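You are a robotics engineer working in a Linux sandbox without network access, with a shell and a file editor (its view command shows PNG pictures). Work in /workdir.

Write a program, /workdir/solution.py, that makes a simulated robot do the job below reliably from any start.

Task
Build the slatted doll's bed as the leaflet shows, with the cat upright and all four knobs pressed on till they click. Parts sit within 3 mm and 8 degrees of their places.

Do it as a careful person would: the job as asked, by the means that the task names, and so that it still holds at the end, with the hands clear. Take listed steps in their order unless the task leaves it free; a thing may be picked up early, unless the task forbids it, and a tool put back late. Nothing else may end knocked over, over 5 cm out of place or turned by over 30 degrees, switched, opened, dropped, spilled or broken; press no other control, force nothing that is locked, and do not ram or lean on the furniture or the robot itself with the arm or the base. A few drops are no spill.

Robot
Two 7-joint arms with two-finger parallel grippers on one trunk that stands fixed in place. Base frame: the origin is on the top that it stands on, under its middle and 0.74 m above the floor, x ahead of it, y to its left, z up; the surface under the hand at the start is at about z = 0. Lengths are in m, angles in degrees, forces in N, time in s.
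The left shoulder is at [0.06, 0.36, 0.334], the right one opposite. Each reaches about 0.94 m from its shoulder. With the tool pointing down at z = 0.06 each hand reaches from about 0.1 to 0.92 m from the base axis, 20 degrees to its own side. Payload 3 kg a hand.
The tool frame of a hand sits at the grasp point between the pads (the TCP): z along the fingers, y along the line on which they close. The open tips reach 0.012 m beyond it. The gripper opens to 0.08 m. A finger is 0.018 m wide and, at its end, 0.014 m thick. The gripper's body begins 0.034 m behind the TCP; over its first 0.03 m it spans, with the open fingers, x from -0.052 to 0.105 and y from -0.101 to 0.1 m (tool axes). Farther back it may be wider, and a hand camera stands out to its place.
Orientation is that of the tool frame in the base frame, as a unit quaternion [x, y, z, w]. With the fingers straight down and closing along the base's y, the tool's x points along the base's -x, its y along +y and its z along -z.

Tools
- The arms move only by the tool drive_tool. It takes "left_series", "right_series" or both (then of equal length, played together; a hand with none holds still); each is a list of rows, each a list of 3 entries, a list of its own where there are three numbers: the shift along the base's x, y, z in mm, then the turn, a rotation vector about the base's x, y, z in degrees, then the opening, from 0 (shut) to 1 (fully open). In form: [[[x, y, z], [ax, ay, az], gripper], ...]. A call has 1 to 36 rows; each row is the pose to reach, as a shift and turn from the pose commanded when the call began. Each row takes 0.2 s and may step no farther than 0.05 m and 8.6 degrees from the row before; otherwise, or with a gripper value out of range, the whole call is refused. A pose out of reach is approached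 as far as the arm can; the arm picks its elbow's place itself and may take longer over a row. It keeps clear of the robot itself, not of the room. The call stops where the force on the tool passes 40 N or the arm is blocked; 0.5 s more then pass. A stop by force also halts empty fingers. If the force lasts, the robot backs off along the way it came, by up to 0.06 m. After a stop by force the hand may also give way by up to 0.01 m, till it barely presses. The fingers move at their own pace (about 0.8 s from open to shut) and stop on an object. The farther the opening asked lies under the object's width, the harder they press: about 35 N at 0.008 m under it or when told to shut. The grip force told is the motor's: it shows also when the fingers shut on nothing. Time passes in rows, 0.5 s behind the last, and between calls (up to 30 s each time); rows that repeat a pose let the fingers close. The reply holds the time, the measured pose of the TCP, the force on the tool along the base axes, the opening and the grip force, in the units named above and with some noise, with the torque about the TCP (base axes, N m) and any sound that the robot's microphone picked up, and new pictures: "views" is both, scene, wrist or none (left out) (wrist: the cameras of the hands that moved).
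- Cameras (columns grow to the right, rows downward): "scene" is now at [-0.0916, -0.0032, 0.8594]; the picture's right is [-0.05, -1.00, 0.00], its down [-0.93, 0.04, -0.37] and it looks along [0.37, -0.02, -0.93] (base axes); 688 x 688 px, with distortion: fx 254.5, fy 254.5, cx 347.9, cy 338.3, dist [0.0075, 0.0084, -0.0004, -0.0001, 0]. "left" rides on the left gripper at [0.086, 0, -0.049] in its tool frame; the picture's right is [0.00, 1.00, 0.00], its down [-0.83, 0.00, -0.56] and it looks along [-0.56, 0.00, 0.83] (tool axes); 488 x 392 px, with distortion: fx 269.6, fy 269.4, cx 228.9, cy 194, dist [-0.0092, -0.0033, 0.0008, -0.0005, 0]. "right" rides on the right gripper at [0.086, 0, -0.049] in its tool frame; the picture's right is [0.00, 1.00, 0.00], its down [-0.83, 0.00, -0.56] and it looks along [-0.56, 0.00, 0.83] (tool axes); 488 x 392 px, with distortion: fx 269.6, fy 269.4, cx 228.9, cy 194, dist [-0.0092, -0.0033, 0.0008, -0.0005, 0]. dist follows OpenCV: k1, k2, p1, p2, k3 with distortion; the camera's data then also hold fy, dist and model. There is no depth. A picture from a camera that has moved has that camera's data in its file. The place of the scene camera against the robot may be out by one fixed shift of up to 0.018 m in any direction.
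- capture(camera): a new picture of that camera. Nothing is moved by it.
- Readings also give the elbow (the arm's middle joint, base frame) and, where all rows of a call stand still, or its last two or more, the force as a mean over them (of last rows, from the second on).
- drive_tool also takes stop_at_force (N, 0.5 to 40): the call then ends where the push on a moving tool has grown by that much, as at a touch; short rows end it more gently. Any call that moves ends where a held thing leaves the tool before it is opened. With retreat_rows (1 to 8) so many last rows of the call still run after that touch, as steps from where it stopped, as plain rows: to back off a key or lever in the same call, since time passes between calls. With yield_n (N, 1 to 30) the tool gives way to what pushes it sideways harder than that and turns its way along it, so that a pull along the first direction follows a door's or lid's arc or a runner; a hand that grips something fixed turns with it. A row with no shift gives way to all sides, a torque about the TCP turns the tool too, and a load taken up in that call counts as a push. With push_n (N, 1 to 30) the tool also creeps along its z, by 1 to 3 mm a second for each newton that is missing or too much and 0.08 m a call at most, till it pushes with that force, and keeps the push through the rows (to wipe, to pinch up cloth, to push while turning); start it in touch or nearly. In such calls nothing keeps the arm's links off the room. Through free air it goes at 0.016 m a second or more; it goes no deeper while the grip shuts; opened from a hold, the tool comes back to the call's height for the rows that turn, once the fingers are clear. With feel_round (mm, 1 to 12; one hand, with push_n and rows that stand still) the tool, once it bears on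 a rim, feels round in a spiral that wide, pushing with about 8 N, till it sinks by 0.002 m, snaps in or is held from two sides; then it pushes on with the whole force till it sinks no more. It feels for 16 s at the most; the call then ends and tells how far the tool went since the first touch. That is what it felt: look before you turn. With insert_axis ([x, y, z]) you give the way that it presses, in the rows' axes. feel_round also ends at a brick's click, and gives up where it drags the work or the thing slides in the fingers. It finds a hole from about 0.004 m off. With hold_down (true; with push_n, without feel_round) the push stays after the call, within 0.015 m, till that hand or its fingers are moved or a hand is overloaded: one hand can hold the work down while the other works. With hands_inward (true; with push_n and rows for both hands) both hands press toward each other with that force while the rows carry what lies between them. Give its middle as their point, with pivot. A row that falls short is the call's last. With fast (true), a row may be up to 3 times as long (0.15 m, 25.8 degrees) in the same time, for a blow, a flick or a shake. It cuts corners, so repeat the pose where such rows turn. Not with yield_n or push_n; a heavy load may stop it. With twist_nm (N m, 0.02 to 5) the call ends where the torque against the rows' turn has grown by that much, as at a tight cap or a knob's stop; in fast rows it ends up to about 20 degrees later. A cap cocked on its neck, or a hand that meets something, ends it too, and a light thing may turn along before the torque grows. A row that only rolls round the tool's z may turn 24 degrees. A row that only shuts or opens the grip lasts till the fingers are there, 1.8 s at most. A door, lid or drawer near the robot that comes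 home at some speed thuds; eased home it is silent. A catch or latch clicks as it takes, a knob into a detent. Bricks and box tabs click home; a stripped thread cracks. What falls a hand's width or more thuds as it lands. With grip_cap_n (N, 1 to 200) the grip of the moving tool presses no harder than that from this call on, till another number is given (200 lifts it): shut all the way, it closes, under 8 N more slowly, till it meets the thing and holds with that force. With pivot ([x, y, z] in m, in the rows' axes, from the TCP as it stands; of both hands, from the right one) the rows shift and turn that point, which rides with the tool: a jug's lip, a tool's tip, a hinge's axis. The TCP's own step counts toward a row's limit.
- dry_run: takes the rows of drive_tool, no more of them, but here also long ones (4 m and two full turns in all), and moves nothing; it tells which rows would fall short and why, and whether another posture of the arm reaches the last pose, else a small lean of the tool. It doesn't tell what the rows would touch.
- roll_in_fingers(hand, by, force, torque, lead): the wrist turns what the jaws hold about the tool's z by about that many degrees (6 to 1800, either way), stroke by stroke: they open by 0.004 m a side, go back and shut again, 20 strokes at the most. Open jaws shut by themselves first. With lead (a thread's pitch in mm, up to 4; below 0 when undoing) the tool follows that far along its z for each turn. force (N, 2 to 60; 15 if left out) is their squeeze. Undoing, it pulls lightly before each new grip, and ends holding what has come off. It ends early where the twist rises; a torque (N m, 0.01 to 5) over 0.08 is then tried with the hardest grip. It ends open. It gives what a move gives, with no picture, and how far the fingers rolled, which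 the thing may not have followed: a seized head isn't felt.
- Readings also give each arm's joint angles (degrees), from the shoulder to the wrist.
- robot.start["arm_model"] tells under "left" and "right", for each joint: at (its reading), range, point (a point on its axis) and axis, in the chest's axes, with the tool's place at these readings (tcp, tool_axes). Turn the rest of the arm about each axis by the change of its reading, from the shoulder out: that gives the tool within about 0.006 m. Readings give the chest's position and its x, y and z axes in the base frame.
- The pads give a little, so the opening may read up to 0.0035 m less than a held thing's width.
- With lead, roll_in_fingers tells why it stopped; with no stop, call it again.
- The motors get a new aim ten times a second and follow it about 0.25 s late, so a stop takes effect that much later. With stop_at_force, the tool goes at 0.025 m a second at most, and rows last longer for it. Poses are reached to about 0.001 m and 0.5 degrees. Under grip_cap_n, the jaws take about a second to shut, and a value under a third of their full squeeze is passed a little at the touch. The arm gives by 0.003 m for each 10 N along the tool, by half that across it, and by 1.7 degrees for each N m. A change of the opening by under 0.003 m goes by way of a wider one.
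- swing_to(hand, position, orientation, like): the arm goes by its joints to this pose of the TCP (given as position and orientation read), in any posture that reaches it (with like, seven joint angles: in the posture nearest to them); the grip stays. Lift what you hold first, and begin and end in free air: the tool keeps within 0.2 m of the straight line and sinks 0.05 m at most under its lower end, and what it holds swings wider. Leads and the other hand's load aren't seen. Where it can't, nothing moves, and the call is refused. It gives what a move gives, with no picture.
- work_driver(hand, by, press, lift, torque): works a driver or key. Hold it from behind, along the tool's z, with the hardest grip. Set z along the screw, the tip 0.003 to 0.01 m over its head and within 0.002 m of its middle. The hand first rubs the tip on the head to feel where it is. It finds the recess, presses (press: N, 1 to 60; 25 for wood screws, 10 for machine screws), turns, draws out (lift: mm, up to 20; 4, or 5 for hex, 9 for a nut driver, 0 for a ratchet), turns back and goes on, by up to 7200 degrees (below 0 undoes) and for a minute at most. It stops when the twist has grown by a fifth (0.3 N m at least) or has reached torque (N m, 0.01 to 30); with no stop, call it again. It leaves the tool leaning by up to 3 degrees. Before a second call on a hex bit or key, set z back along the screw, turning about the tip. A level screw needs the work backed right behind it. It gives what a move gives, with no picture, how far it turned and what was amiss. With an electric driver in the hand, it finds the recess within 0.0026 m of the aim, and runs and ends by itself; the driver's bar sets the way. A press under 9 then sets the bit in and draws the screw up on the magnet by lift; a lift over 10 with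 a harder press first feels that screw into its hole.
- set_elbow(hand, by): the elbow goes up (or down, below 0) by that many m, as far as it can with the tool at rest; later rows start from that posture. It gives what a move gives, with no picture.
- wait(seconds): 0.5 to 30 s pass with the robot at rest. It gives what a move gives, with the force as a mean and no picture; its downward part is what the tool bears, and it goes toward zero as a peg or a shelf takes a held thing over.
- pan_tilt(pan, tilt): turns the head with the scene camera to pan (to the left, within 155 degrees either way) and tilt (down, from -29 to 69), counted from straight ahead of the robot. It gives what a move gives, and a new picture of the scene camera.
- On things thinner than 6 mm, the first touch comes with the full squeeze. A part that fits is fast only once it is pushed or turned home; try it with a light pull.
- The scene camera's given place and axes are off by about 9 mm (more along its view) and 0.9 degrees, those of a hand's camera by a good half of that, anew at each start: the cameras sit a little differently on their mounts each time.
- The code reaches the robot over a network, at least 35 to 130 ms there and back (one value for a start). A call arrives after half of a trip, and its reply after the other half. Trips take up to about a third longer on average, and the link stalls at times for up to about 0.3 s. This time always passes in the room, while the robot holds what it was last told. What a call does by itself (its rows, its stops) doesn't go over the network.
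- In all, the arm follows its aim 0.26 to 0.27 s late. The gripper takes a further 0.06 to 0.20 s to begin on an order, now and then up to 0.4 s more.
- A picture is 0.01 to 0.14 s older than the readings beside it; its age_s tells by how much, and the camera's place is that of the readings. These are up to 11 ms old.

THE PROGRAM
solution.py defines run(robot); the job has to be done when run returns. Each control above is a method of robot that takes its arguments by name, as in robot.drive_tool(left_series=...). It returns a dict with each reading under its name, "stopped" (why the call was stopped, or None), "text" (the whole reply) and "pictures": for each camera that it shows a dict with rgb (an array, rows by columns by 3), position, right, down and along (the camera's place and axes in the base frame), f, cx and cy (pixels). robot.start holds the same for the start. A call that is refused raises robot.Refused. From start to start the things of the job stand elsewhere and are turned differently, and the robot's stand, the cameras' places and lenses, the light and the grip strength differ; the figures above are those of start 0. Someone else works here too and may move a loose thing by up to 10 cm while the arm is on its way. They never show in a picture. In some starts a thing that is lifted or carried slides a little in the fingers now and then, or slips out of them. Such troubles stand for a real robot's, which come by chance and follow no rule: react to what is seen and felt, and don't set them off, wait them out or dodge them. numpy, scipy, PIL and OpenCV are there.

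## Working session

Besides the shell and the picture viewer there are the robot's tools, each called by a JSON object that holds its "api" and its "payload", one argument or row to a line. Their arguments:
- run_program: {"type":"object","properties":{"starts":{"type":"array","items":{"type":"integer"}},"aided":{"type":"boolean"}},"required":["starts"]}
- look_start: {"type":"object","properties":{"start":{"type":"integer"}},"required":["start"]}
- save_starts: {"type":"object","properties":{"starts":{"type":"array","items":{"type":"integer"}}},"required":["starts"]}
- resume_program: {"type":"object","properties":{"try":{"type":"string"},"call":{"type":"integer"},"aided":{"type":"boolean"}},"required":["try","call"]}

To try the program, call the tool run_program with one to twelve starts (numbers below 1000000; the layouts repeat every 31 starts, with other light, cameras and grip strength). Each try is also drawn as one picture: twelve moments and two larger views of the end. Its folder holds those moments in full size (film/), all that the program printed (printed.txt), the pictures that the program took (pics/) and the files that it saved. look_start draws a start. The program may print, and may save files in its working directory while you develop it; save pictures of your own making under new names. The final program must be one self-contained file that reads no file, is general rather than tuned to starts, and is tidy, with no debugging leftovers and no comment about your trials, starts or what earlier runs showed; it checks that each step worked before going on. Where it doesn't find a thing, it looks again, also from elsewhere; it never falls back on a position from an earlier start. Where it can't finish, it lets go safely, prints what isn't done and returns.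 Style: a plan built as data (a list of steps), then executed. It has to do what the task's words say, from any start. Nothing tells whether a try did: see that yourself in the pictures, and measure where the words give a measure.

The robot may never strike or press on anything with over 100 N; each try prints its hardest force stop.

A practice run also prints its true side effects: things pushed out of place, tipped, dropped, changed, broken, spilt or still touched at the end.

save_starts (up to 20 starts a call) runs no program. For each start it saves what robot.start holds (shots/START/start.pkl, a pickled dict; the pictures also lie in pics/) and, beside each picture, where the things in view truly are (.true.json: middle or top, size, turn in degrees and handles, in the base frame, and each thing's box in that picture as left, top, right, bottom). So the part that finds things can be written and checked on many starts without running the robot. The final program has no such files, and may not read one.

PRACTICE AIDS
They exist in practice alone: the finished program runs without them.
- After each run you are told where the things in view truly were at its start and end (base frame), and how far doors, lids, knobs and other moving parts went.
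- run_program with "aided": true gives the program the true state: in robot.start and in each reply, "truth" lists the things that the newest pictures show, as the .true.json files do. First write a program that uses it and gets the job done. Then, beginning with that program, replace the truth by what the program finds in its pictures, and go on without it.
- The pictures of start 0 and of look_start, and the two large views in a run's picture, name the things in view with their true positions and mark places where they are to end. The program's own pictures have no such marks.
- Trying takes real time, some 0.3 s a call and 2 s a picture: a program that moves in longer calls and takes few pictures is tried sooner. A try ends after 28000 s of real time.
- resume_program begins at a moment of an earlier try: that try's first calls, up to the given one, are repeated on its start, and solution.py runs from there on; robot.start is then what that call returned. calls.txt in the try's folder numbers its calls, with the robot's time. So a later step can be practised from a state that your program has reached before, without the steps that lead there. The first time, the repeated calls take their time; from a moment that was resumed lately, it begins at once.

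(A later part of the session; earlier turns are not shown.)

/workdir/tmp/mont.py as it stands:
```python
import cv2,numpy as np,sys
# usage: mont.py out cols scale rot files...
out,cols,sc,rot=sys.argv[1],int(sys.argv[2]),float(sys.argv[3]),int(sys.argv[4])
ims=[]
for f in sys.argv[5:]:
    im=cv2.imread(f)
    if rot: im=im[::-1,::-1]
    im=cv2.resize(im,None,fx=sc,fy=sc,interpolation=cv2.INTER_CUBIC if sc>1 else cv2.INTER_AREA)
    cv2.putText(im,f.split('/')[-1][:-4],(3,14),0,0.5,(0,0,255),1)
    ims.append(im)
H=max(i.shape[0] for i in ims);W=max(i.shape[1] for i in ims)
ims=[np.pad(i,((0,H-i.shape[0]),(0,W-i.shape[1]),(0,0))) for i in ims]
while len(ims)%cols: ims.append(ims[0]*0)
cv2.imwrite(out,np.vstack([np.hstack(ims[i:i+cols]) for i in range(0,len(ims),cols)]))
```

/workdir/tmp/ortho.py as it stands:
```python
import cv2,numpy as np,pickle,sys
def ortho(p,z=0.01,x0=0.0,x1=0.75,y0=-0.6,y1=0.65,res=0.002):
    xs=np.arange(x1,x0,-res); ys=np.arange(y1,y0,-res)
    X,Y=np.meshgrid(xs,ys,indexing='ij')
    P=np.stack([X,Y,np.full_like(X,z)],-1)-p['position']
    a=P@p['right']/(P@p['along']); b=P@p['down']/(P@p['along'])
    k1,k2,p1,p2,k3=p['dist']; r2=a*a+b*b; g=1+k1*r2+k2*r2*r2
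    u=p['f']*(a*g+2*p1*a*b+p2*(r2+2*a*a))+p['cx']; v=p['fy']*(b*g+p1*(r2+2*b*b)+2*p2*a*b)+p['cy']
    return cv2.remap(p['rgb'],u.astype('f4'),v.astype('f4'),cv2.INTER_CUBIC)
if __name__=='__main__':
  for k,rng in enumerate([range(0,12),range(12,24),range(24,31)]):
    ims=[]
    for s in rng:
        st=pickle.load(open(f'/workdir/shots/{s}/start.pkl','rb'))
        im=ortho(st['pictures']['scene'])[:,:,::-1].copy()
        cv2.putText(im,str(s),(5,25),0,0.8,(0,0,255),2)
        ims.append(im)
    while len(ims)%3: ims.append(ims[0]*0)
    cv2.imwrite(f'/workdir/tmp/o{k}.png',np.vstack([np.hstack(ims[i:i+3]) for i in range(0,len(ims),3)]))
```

View /workdir/tmp/a.png

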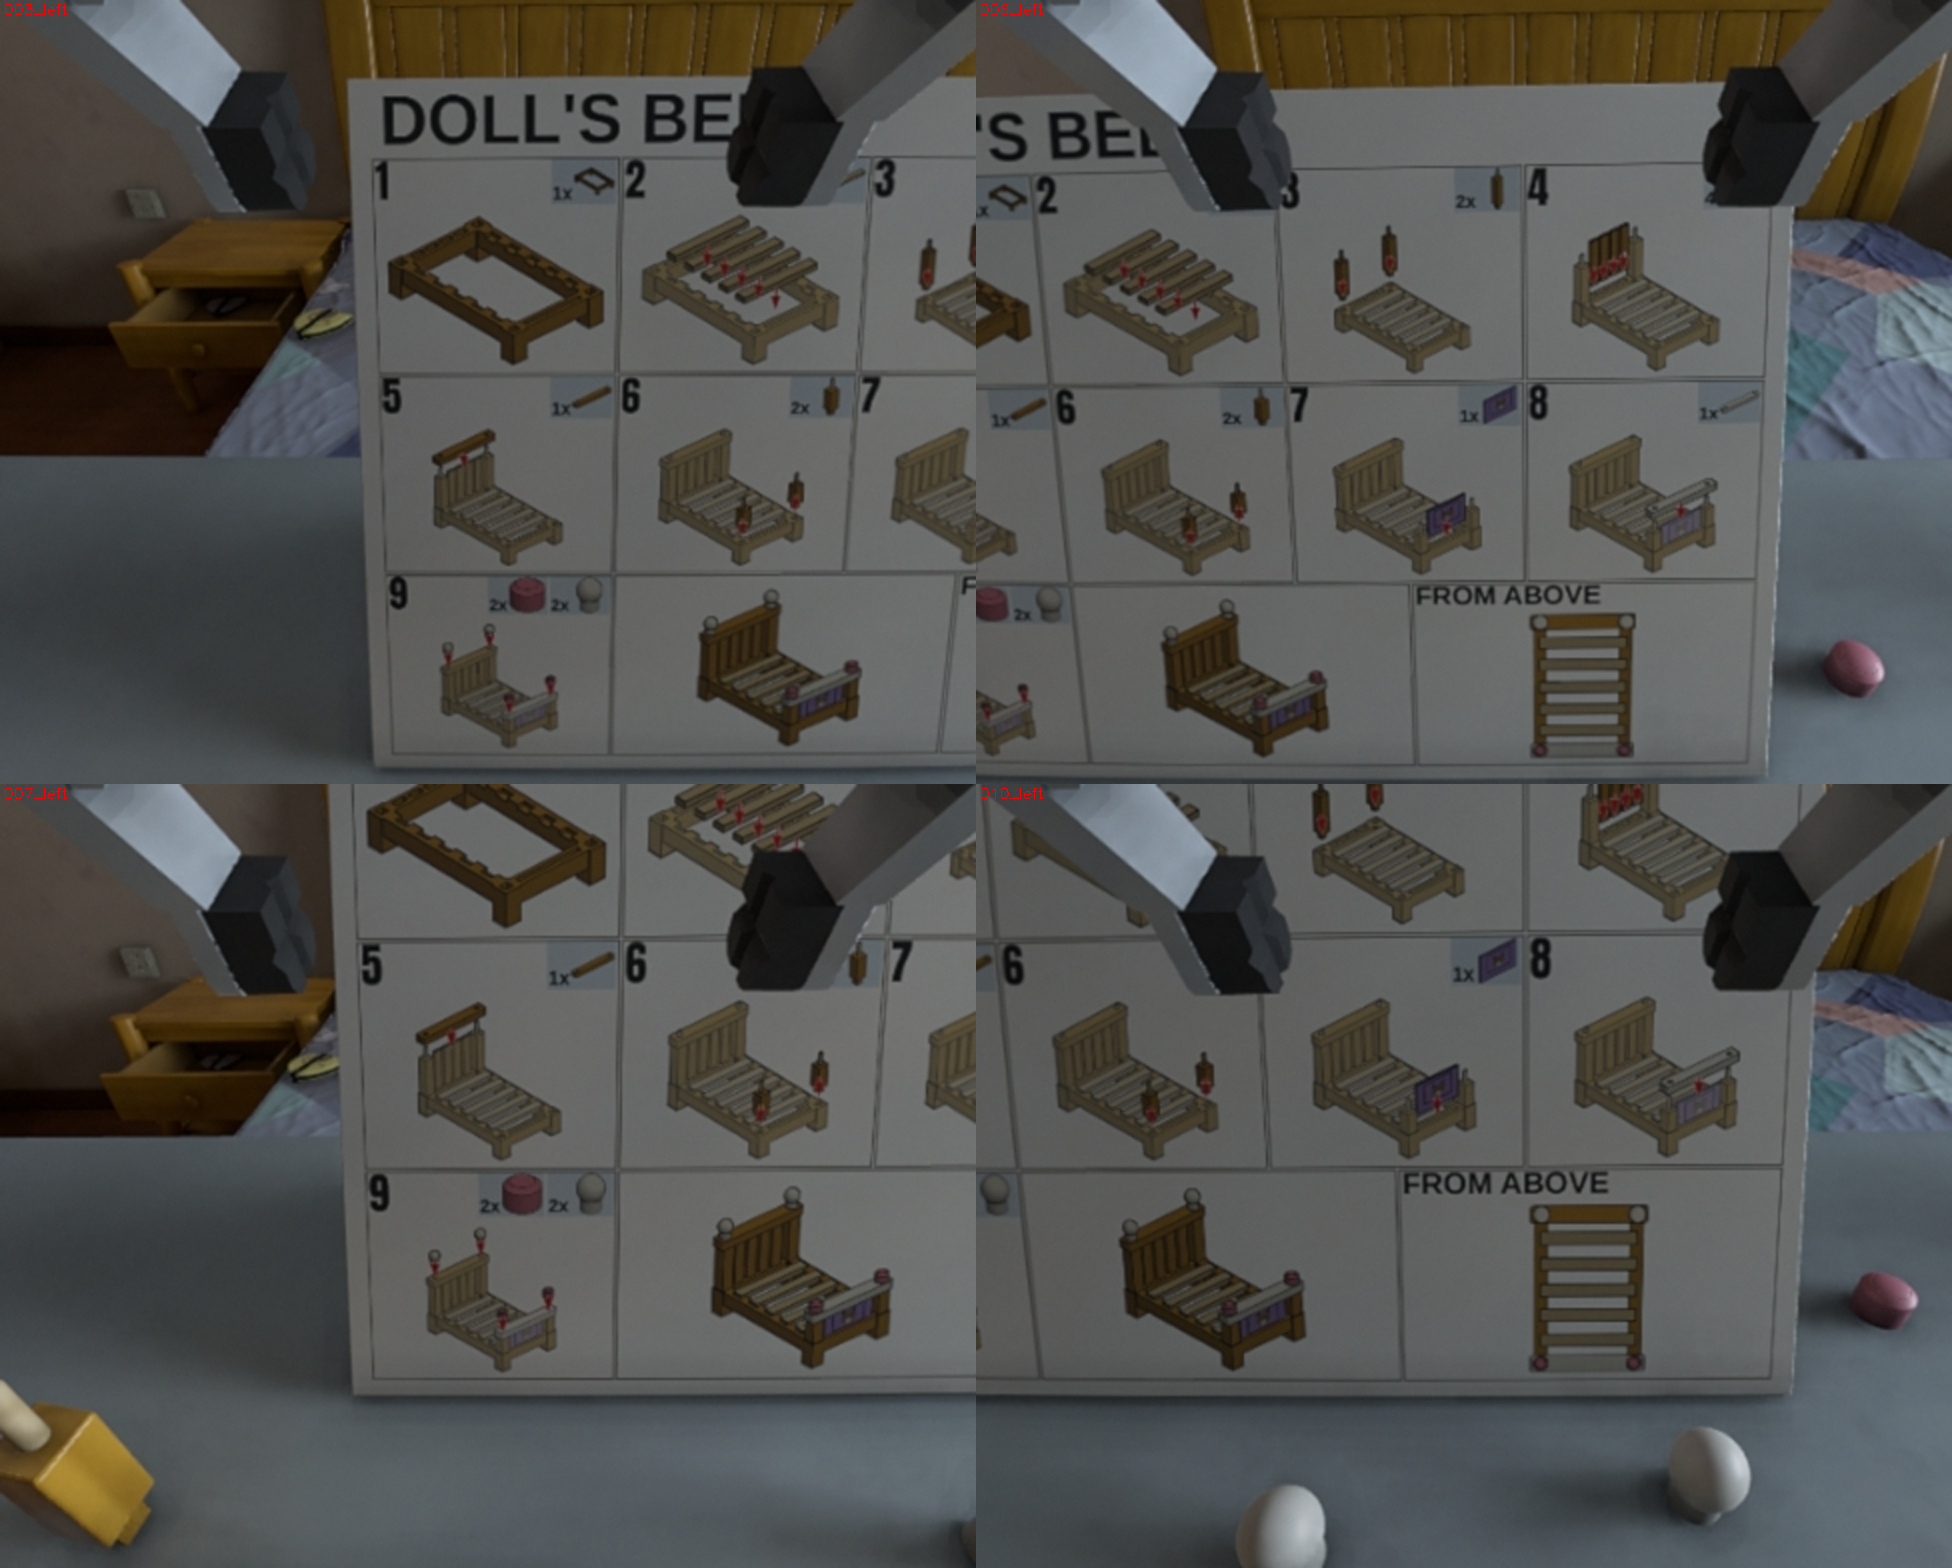

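```bash
cd /workdir; P=runs/004_start0/pics; python3 tmp/mont.py tmp/a.png 2 2 1 $P/012_left.png $P/014_left.png $P/015_left.png $P/017_left.png;  python3 tmp/mont.py tmp/b.png 2 2 1 $P/023_right.png $P/025_right.png $P/026_right.png $P/011_left.png
```

```text
(no output)
```

View /workdir/tmp/a.png

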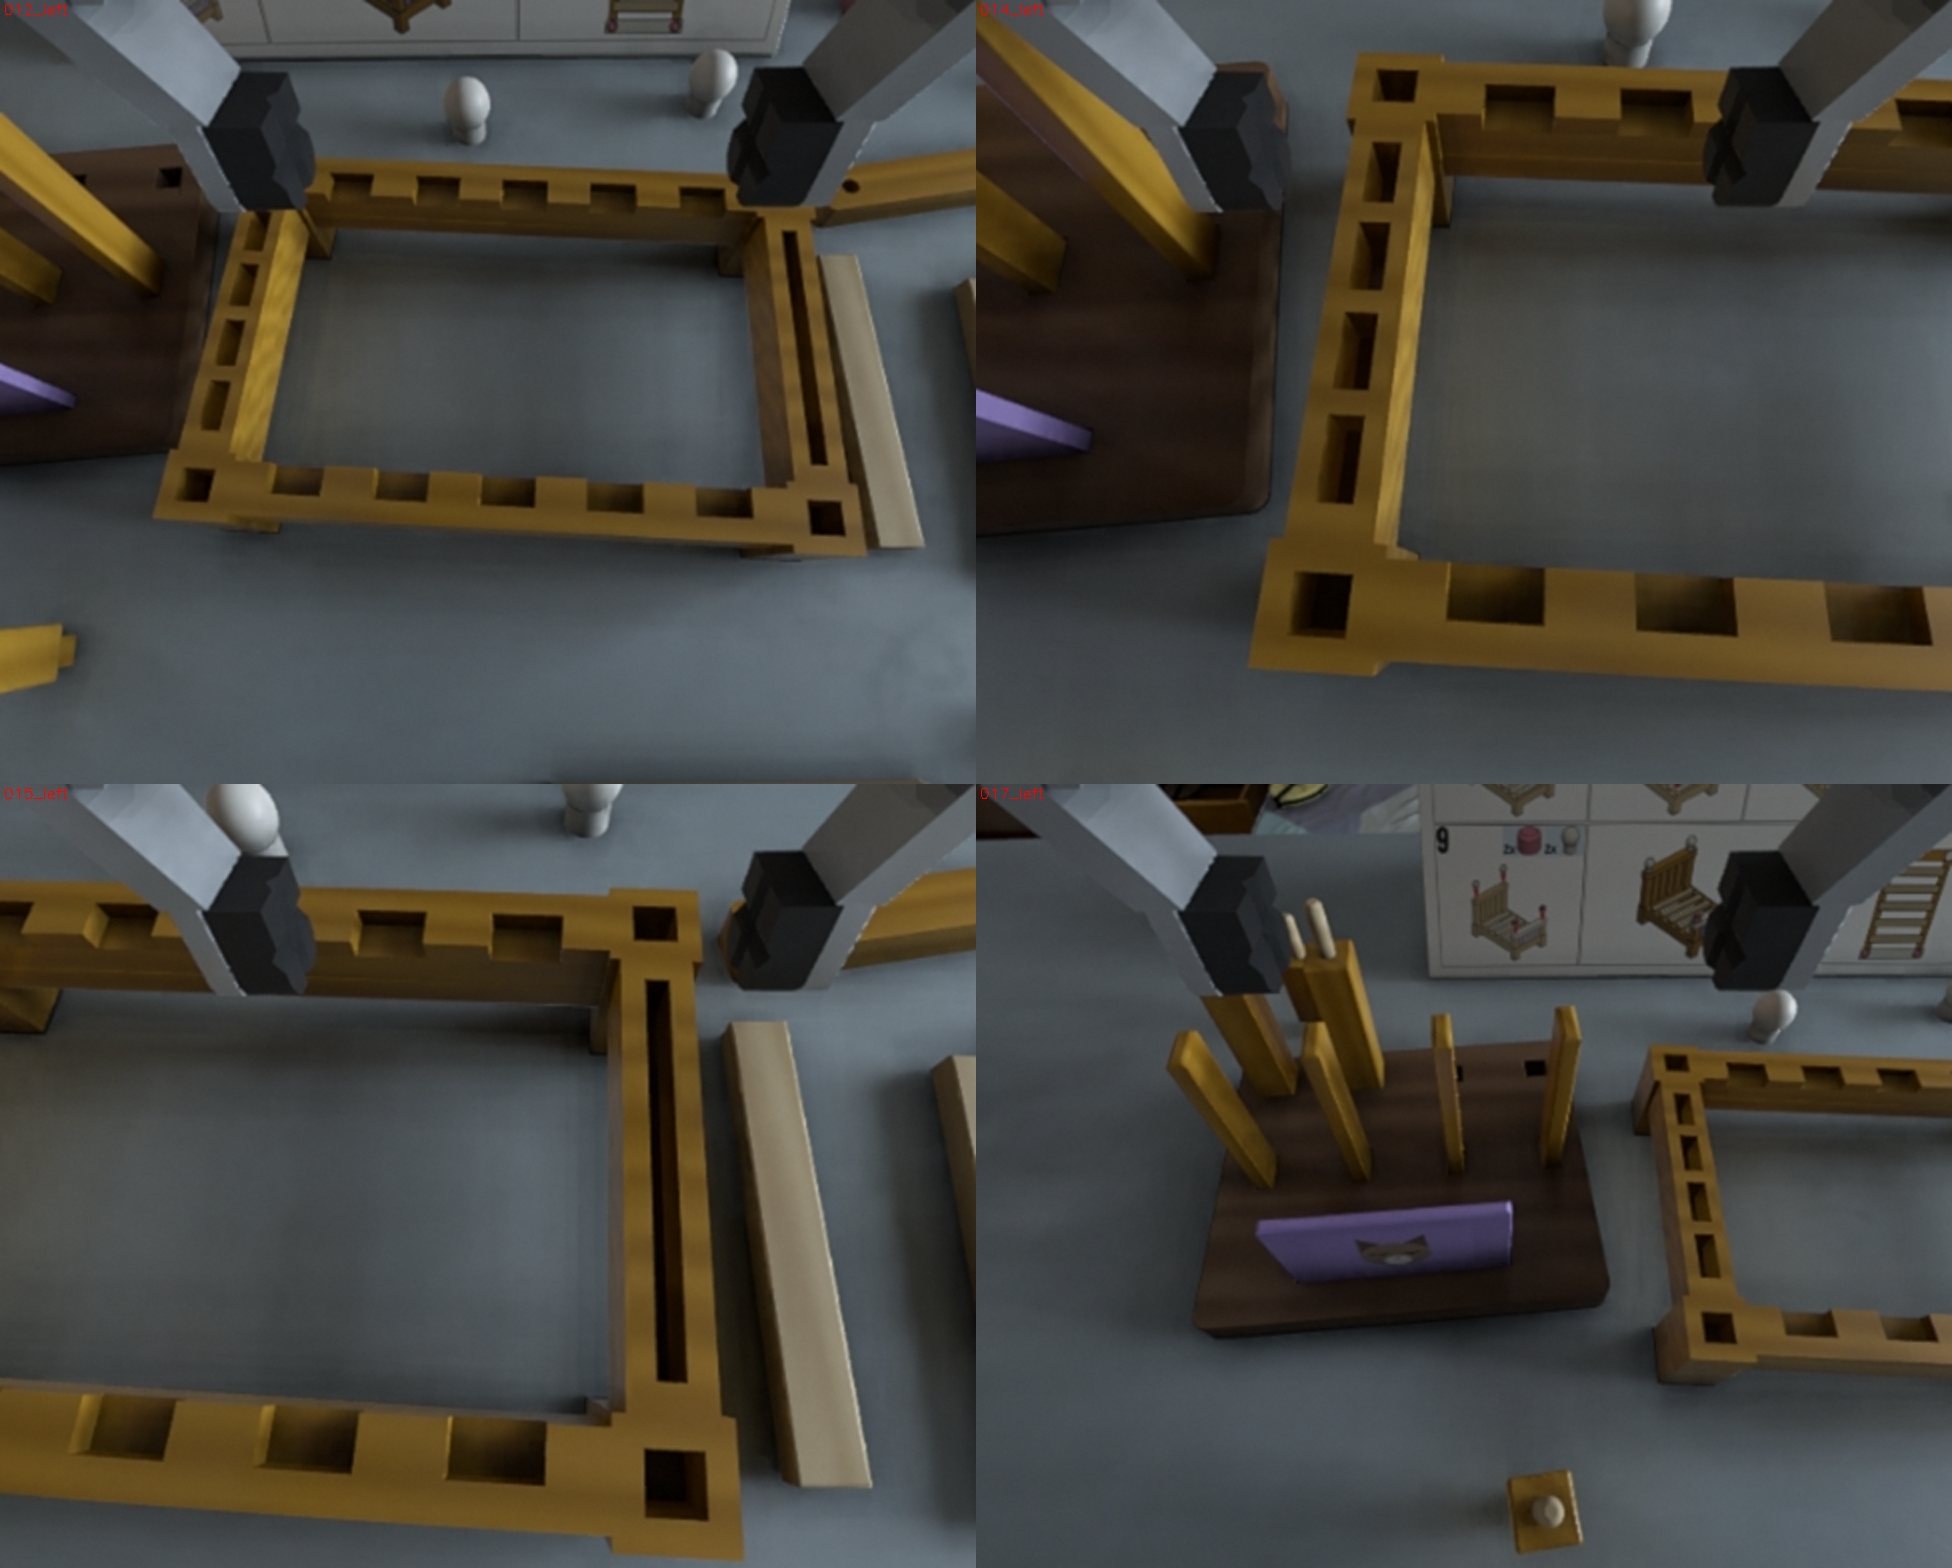

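View /workdir/tmp/b.png

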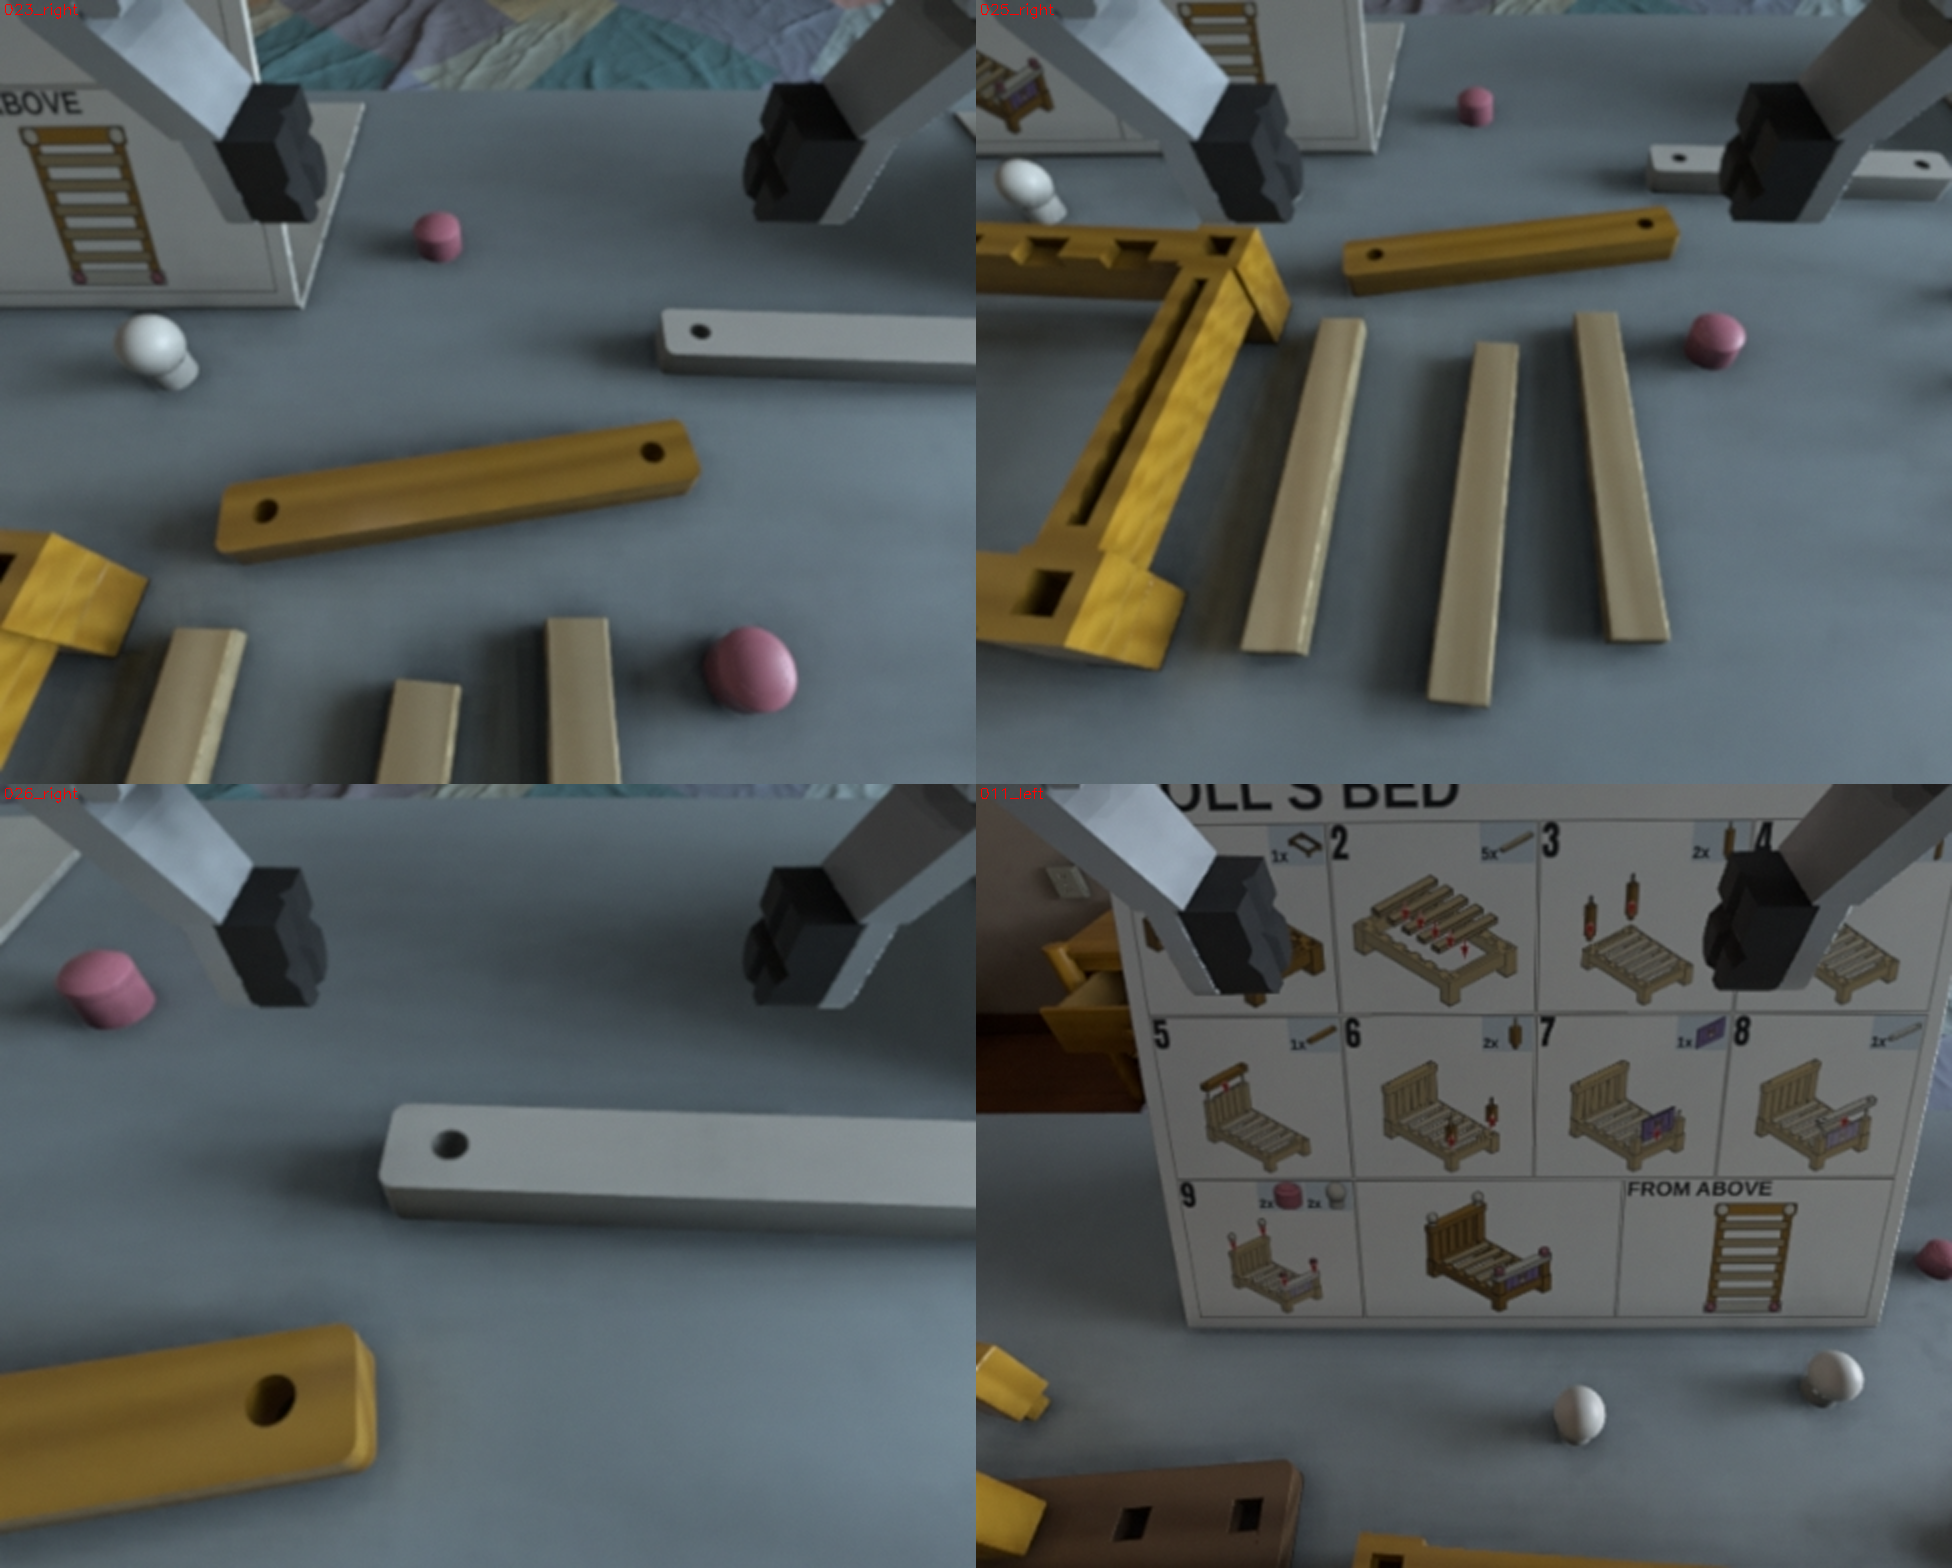

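```bash
cd /workdir; mkdir -p src
cat > tmp/k1.py <<'E'
import pickle,numpy as np
from scipy.spatial.transform import Rotation as Rot
np.set_printoptions(precision=4,suppress=True,linewidth=150)
for s in (0,12,21):
  st=pickle.load(open(f'/workdir/shots/{s}/start.pkl','rb'))
  for h in ('left','right'):
    m=st['arm_model'][h]
    # zero configuration
    dq=-np.array(m['at']); P=np.array(m['point']);A=np.array(m['axis']);A/=np.linalg.norm(A,axis=1)[:,None]
    R=np.eye(3);t=np.zeros(3);Ps=[];As=[]
    for i in range(7):
        Ps.append(R@P[i]+t);As.append(R@A[i])
        Ri=Rot.from_rotvec(A[i]*dq[i],degrees=True).as_matrix()
        t=t+R@(P[i]-Ri@P[i]);R=R@Ri
    if s==0: print(h,np.hstack([Ps,As]),R@m['tcp']+t,(R@np.array(m['tool_axes']).T).T,sep='\n')
    print(s,h,m['at'],st[h+'_position'],st[h+'_orientation'],R@m['tcp']+t,st['chest position'])
for s in range(4):
  st=pickle.load(open(f'/workdir/shots/{s}/start.pkl','rb'))
  for h in ('left','right'):
    p=st['pictures'][h];R=Rot.from_quat(st[h+'_orientation']).inv()
    print(R.apply(p['position']-st[h+'_position']),R.apply(p['right']),R.apply(p['along']),p['f'],p['fy'],p['cx'],p['cy'],p['dist'])
E
python3 tmp/k1.py
```

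```text
left
[[ 0.06    0.36    0.      0.      0.     -1.    ]
 [ 0.06    0.36    0.      0.0001  1.      0.    ]
 [ 0.06    0.36    0.316  -0.0001  0.     -1.    ]
 [ 0.1426  0.36    0.3161  0.0001  1.     -0.    ]
 [ 0.0601  0.36    0.7    -0.      0.     -1.    ]
 [ 0.0601  0.36    0.7     0.      1.     -0.0001]
 [-0.0279  0.36    0.807   0.     -0.     -1.    ]]
[-0.0279  0.36    0.907 ]
[[ 1.     -0.0001  0.    ]
 [ 0.0001  1.     -0.    ]
 [-0.      0.      1.    ]]
0 left [4.9, -19.56, 4.08, 135.35, 1.52, 64.18, 8.09] [0.4958, 0.2882, 0.3591] [0.0, 1.0, 0.0, 0.0] [-0.0279  0.36    0.907 ] [-0.0, 0.0001, 0.3339]
right
[[ 0.06   -0.36    0.      0.      0.      1.    ]
 [ 0.06   -0.36    0.      0.0001  1.      0.    ]
 [ 0.06   -0.36    0.316  -0.0001  0.      1.    ]
 [ 0.1425 -0.36    0.316   0.      1.     -0.    ]
 [ 0.0599 -0.36    0.7    -0.0001 -0.      1.    ]
 [ 0.0599 -0.36    0.7     0.      1.     -0.    ]
 [-0.0281 -0.36    0.807  -0.      0.      1.    ]]
[-0.0281 -0.36    0.907 ]
[[ 1.      0.0001  0.    ]
 [-0.0001  1.     -0.    ]
 [-0.      0.      1.    ]]
0 right [16.61, -0.78, 4.51, 129.23, 0.08, 51.55, 21.06] [0.5433, -0.173, 0.2699] [0.0, 1.0, 0.0, 0.0] [-0.0281 -0.36    0.907 ] [-0.0, 0.0001, 0.3339]
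12 left [-88.61, -21.84, -0.18, 142.29, -0.08, 59.55, -88.75] [0.0689, 0.7799, 0.3276] [0.0, 1.0, 0.0, 0.0] [-0.0282  0.36    0.907 ] [0.0001, -0.0, 0.334]
12 right [37.09, 24.09, 4.74, 86.0, -2.06, 69.99, 42.14] [0.5746, 0.0863, 0.328] [0.0, 1.0, 0.0, 0.0] [-0.0279 -0.36    0.907 ] [0.0001, -0.0, 0.334]
21 left [-87.81, -23.85, -0.9, 138.01, -0.4, 65.84, -88.48] [0.0689, 0.7799, 0.3674] [0.0, 1.0, 0.0, 0.0] [-0.028   0.3599  0.907 ] [0.0001, 0.0002, 0.334]
21 right [36.35, 13.92, 4.57, 110.27, -1.33, 55.86, 41.54] [0.5213, 0.0359, 0.2665] [0.0, 1.0, 0.0, 0.0] [-0.0279 -0.36    0.9071] [0.0001, 0.0002, 0.334]
[ 0.0854  0.0001 -0.0484] [ 0.0004  1.     -0.0013] [-0.5623  0.0013  0.8269] 269.6 269.4 228.9 194.0 [-0.0092 -0.0033  0.0008 -0.0005  0.    ]
[ 0.0863 -0.0003 -0.0488] [ 0.0006  1.     -0.0014] [-0.5626  0.0014  0.8267] 269.6 269.4 228.9 194.0 [-0.0092 -0.0033  0.0008 -0.0005  0.    ]
[ 0.0865  0.     -0.0482] [0.0014 1.     0.0006] [-0.5624  0.0003  0.8268] 269.6 269.4 228.9 194.0 [-0.0092 -0.0033  0.0008 -0.0005  0.    ]
[ 0.0858  0.0002 -0.0489] [0.0012 1.     0.0008] [-0.5626  0.0001  0.8267] 269.6 269.4 228.9 194.0 [-0.0092 -0.0033  0.0008 -0.0005  0.    ]
[ 0.0858 -0.0001 -0.0482] [-0.0016  1.     -0.0015] [-0.5619  0.0004  0.8272] 269.6 269.4 228.9 194.0 [-0.0092 -0.0033  0.0008 -0.0005  0.    ]
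[ 0.0861  0.     -0.0487] [-0.0014  1.     -0.0013] [-0.5619  0.0003  0.8272] 269.6 269.4 228.9 194.0 [-0.0092 -0.0033  0.0008 -0.0005  0.    ]
[ 0.0857 -0.0001 -0.0482] [-0.0001  1.     -0.0001] [-0.5613  0.      0.8277] 269.6 269.4 228.9 194.0 [-0.0092 -0.0033  0.0008 -0.0005  0.    ]
[ 0.0872  0.0003 -0.0483] [-0.0001  1.     -0.0002] [-0.5611  0.0001  0.8277] 269.6 269.4 228.9 194.0 [-0.0092 -0.0033  0.0008 -0.0005  0.    ]
```

```bash
cd /workdir; cat > src/a_head.py <<'E'
"""Builds the slatted doll's bed with two arms, guided by the hand cameras and the force readings."""
import itertools

import cv2
import numpy as np
from scipy import ndimage
from scipy.optimize import least_squares
from scipy.spatial.transform import Rotation

HANDS = ("left", "right")
OTHER = {"left": "right", "right": "left"}
MM = 0.001


class Trouble(Exception):
    """A step did not go as planned."""


# ---------------------------------------------------------------- poses (4 x 4 matrices)

def pose(position=(0, 0, 0), axes=np.eye(3)):
    out = np.eye(4)
    out[:3, :3], out[:3, 3] = axes, position
    return out


def shift(x=0.0, y=0.0, z=0.0):
    return pose((x, y, z))


def axes_about(axis, radians):
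    """Rotation matrices about axis 0, 1 or 2, for one angle or an array of them."""
    radians = np.asarray(radians, float)
    i, j = (axis + 1) % 3, (axis + 2) % 3
    out = np.zeros(radians.shape + (3, 3))
    out[..., axis, axis] = 1
    out[..., i, i] = out[..., j, j] = np.cos(radians)
    out[..., j, i] = np.sin(radians)
    out[..., i, j] = -out[..., j, i]
    return out


def turn(axis, degrees):
    return pose(axes=axes_about("xyz".index(axis), np.radians(degrees)))


def twist(values):
    """The pose for a shift (m) and a rotation vector (radians)."""
    return pose(values[:3], cv2.Rodrigues(np.array(values[3:6], float))[0])


def inverse(a):
    return pose(-a[:3, :3].T @ a[:3, 3], a[:3, :3].T)


def apply(a, points):
    return np.asarray(points, float) @ a[:3, :3].T + a[:3, 3]


def unit(vectors):
    vectors = np.asarray(vectors, float)
    return vectors / np.maximum(np.linalg.norm(vectors, axis=-1, keepdims=True), 1e-12)


def difference(a, b):
    """The shift (m) and the rotation vector (degrees), in base axes, that take pose a to pose b."""
    return b[:3, 3] - a[:3, 3], Rotation.from_matrix(b[:3, :3] @ a[:3, :3].T).as_rotvec(degrees=True)


def apart(a, b):
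    """Distance (m) and angle (degrees) between two poses."""
    return tuple(float(np.linalg.norm(v)) for v in difference(a, b))


def between(a, b, share):
    step, spin = difference(a, b)
    return pose(a[:3, 3] + share * step, Rotation.from_rotvec(share * spin, degrees=True).as_matrix() @ a[:3, :3])


def yaw_of(a):
    return float(np.degrees(np.arctan2(a[1, 0], a[0, 0])))


def wrap(degrees, period=360.0):
    return (degrees + period / 2) % period - period / 2


DOWN = turn("y", 180)
E
cat > src/b_kin.py <<'E'


# ---------------------------------------------------------------- the arms' geometry

SIDE = {"left": -1.0, "right": 1.0}
SHOULDER = {"left": np.array([0.06, 0.36, 0.334]), "right": np.array([0.06, -0.36, 0.334])}
UPPER_ARM = np.array([0.0825, 0, 0.316])
FOREARM = np.array([-0.0825, 0, 0.384])
WRIST_TO_TOOL = np.array([-0.088, 0, 0.207])
JOINT_LOW = np.array([-164.0, -99, -164, 6, -164, -33, -209])
JOINT_HIGH = np.array([164.0, 99, 164, 174, 164, 179, 119])


def forward(hand, joints):
    """Axes after each joint, elbow, wrist and tool point for rows of joint angles in degrees."""
    q = np.radians(np.atleast_2d(joints))
    axes = []
    for k in range(7):
        own = axes_about(1, q[:, k]) if k % 2 else axes_about(2, SIDE[hand] * q[:, k])
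        axes.append(axes[-1] @ own if axes else own)
    elbow = SHOULDER[hand] + axes[2] @ UPPER_ARM
    wrist = elbow + axes[3] @ FOREARM
    return axes, elbow, wrist, wrist + axes[5] @ WRIST_TO_TOOL


def tool_pose(hand, joints):
    axes, _, _, point = forward(hand, joints)
    return pose(point[0], axes[6][0])


def postures(hand, tool, step=4.0):
    """Rows of joint angles, within the joints' ranges, that put the tool at this pose."""
    side = SIDE[hand]
    q7 = np.radians(np.arange(JOINT_LOW[6] + 1, JOINT_HIGH[6], step))
    hand_axes = tool[:3, :3] @ axes_about(2, -side * q7)
    reach = tool[:3, 3] - hand_axes @ WRIST_TO_TOOL - SHOULDER[hand]
    upper, fore = np.linalg.norm(UPPER_ARM), np.linalg.norm(FOREARM)
    cosine = ((reach ** 2).sum(1) - upper ** 2 - fore ** 2) / (2 * upper * fore)
    q4 = np.arctan2(*UPPER_ARM[::2]) - np.arctan2(*FOREARM[::2]) + np.arccos(np.clip(cosine, -1, 1))
    in_forearm = axes_about(1, -q4) @ UPPER_ARM + FOREARM
    in_hand = np.einsum("nji,nj->ni", hand_axes, reach)
    sine = -in_hand[:, 1] / np.where(np.abs(in_forearm[:, 0]) < 1e-9, 1e-9, in_forearm[:, 0])
    keep = (np.abs(cosine) < 1) & (np.abs(sine) <= 1)
    q7, q4, hand_axes, in_forearm, in_hand, sine = (
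        np.concatenate([v[keep]] * 2) for v in (q7, q4, hand_axes, in_forearm, in_hand, sine))
    q5 = np.arcsin(sine)
    q5[len(q5) // 2:] = np.pi - q5[len(q5) // 2:]
    q6 = np.arctan2(in_forearm[:, 0] * np.cos(q5), in_forearm[:, 2]) - np.arctan2(in_hand[:, 0], in_hand[:, 2])
    arm = hand_axes @ axes_about(1, -q6) @ axes_about(2, -q5) @ axes_about(1, -q4)
    rows = []
    for lean in (1, -1):
        q1 = np.arctan2(lean * arm[:, 1, 2], lean * arm[:, 0, 2])
        q2 = lean * np.arccos(np.clip(arm[:, 2, 2], -1, 1))
        q3 = np.arctan2(lean * arm[:, 2, 1], -lean * arm[:, 2, 0])
        rows.append(np.degrees(np.stack([side * q1, q2, side * q3, q4, side * q5, q6, q7], 1)))
    rows = np.concatenate(rows)
    middle = (JOINT_LOW + JOINT_HIGH) / 2
    rows = wrap(rows - middle) + middle
    return rows[((rows > JOINT_LOW) & (rows < JOINT_HIGH)).all(1)]
E
cat > src/dev_log.py <<'E'


# ---- dev logging
import pickle as _pickle, time as _time
class _Log:
    def __init__(self, robot):
        self._r = robot; self.start = robot.start; self.Refused = robot.Refused
        self._f = open('log.pkl', 'wb'); self._n = 0
        _pickle.dump(('start', {}, robot.start), self._f); self._f.flush()
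    def __getattr__(self, name):
        fn = getattr(self._r, name)
        def call(**kw):
            try:
                out = fn(**kw)
            except self.Refused as e:
                _pickle.dump((name, kw, {'refused': str(e)}), self._f); self._f.flush()
                raise
            self._n += 1
            _pickle.dump((name, kw, out), self._f); self._f.flush()
            return out
        return call
_run = run
def run(robot):
    return _run(_Log(robot))
E
cat > tmp/exp_base.py <<'E'

np.set_printoptions(precision=4,suppress=True,linewidth=170)
class X:
    def __init__(s,robot):
        s.robot=robot; s.r=robot.start; s.cmd={h:s.at(h) for h in HANDS}; s.g={h:min(1,s.r[h+'_grip_width']/0.0797) for h in HANDS}
    def at(s,h): return pose(s.r[h+'_position'],Rotation.from_quat(s.r[h+'_orientation']).as_matrix())
    def q(s,h): return np.array(s.r[h+'_joint angles'])
    def go(s,h,T,g=None,views=None,hold=3,v=0.03,**kw):
        if g is not None: s.g[h]=g
        d,w=difference(s.cmd[h],T)
        n=int(max(1,np.ceil(1.5*np.linalg.norm(d)/v),np.ceil(1.5*np.linalg.norm(w)/8.4)))
        if n+hold>36:
            s.go(h,between(s.cmd[h],T,0.5),hold=0,v=v,**kw); return s.go(h,T,views=views,hold=hold,v=v,**kw)
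        u=np.arange(1,n+1)/n; u=u*u*(3-2*u)
        rows=[[list(d*1000*k),list(w*k),s.g[h]] for k in u]
        rows+=[rows[-1]]*hold
        kw[h+'_series']=rows
        if views: kw['views']=views
        s.r=s.robot.drive_tool(**kw); s.cmd[h]=T
        e=difference(T,s.at(h))
        print(h,T[:3,3],'err',e[0]*1000,e[1].round(2),s.q(h),s.r['stopped'],s.r[h+'_ft_force'],s.r[h+'_grip_width'])
        if s.r['stopped'] or np.linalg.norm(e[0])>0.005: print(s.r['text'][:300]); s.cmd[h]=s.at(h)
        return s.r
    def swing(s,h,T,like=None):
        kw=dict(hand=h,position=list(T[:3,3]),orientation=list(Rotation.from_matrix(T[:3,:3]).as_quat()))
        if like is not None: kw['like']=[float(v) for v in like]
        t0=s.r['t']
        try: s.r=s.robot.swing_to(**kw)
        except s.robot.Refused as e:
            print('refused',e); return
        s.cmd[h]=T
        e=difference(T,s.at(h))
        print('swing',h,T[:3,3],'err',e[0]*1000,e[1].round(2),s.q(h),like,s.r['stopped'],s.r['t']-t0)
def T(x,y,z,yaw=0,pitch=0): return shift(x,y,z)@turn('z',yaw)@turn('y',-pitch)@DOWN
def LOOK(p,dist,yaw,elev):
    # camera looks at p from dist; elev = angle of view from the vertical
    R=turn('z',yaw)@turn('y',-(elev-34.2+10))@DOWN
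    d=(turn('z',yaw)@turn('y',-elev))[:3,:3]@[0,0,-1]
    return shift(*(np.array(p)-dist*d))@R@shift(-0.086,0,0.049)
E
cat > tmp/e1.py <<'E'
def run(robot):
    x=X(robot)
    F=(0.315,0.071,0.05)
    x.go('right',T(0.42,-0.36,0.36))
    x.go('left',T(0.42,0.25,0.36))
    for yaw,el,d in [(0,5,0.27),(-45,10,0.27),(-90,10,0.25),(-135,10,0.25),(-90,35,0.28),(-45,0,0.2),(0,20,0.22),(45,10,0.27),(90,10,0.25),(45,5,0.2),(0,5,0.33)]:
        x.go('left',LOOK(F,d,yaw,el),views='wrist')
    x.go('left',T(0.42,0.25,0.36))
    x.go('left',T(0.42,0.5,0.36,20))
    x.go('right',T(0.42,-0.1,0.33))
    for yaw,el,d in [(0,5,0.27),(45,10,0.27),(90,10,0.25),(135,10,0.25),(90,35,0.28),(45,0,0.2),(0,20,0.22),(-45,10,0.27),(-90,10,0.25),(-45,5,0.2),(0,5,0.33)]:
        x.go('right',LOOK(F,d,yaw,el),views='wrist')
    x.go('right',T(0.42,-0.1,0.33))
    # small steps
    for dz in (0.0002,0.0005,0.001,0.0,0.0):
        x.go('right',T(0.42+dz,-0.1+dz,0.33+dz))
    x.r=robot.wait(seconds=2); print(x.at('right')[:3,3])
    # look at mast
    x.go('right',T(0.35,-0.1,0.4,90,0))
    x.go('right',T(0.28,-0.1,0.4,160,30),views='wrist')
    x.go('right',T(0.25,-0.05,0.2,160,30),views='wrist')
    x.go('right',T(0.35,-0.1,0.4,90,0))
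    x.go('right',T(0.35,0.0,0.4,90,40))
    x.go('left',T(0.38,0.3,0.38,0))
    robot.capture(camera='right')
    x.go('left',T(0.38,0.3,0.38,-90))
    robot.capture(camera='right')
    x.go('left',T(0.38,0.3,0.38,90),g=0.25)
    robot.capture(camera='right')
E
cat > build.sh <<'E'
#!/bin/bash
# usage: build.sh exp FILE | dev | final
cd /workdir
case $1 in
 exp) cat src/[a-y]_*.py tmp/exp_base.py $2 src/dev_log.py 2>/dev/null | grep -v '^XXXX' > solution.py;;
esac
E
mv src/dev_log.py tmp/dev_log.py; sed -i 's#src/dev_log.py#tmp/dev_log.py#' build.sh; chmod +x build.sh; ./build.sh exp tmp/e1.py
python3 - <<'E'
import sys; sys.path.insert(0,'/workdir')
from solution import *
import time
for h in HANDS:
    t=time.time();Q=postures(h,T(0.4,0.1,0.1,20,10));print(len(Q),time.time()-t)
    print(max(apart(tool_pose(h,q),T(0.4,0.1,0.1,20,10)) for q in Q))
F=(0.315,0.071,0.05)
for yaw,el,d in [(0,5,0.27),(-45,10,0.27),(-90,10,0.25),(-135,10,0.25),(-90,35,0.28),(-45,0,0.2),(0,20,0.22),(45,10,0.27),(90,10,0.25),(45,5,0.2),(0,5,0.33)]:
    print(LOOK(F,d,yaw,el)[:3,3],len(postures('left',LOOK(F,d,yaw,el))),len(postures('right',LOOK(F,d,-yaw,el))))
E
```

```text
66 0.000720977783203125
(4.646469054731874e-16, 6.136983072136997e-14)
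40 0.0003571510314941406
(6.087272963323595e-16, 6.759512257350942e-14)
[0.3566 0.071  0.2444] 53 45
[0.3323 0.0537 0.2473] 52 38
[0.315  0.0431 0.2276] 50 40
[0.2952 0.0512 0.2276] 43 40
[0.315  0.1379 0.2473] 44 45
[0.3563 0.0297 0.1701] 47 35
[0.3219 0.071  0.2016] 48 45
[0.3323 0.0883 0.2473] 37 32
[0.315  0.0989 0.2276] 32 34
[0.3487 0.1047 0.1747] 42 38
[0.3513 0.071  0.3042] 54 46
```

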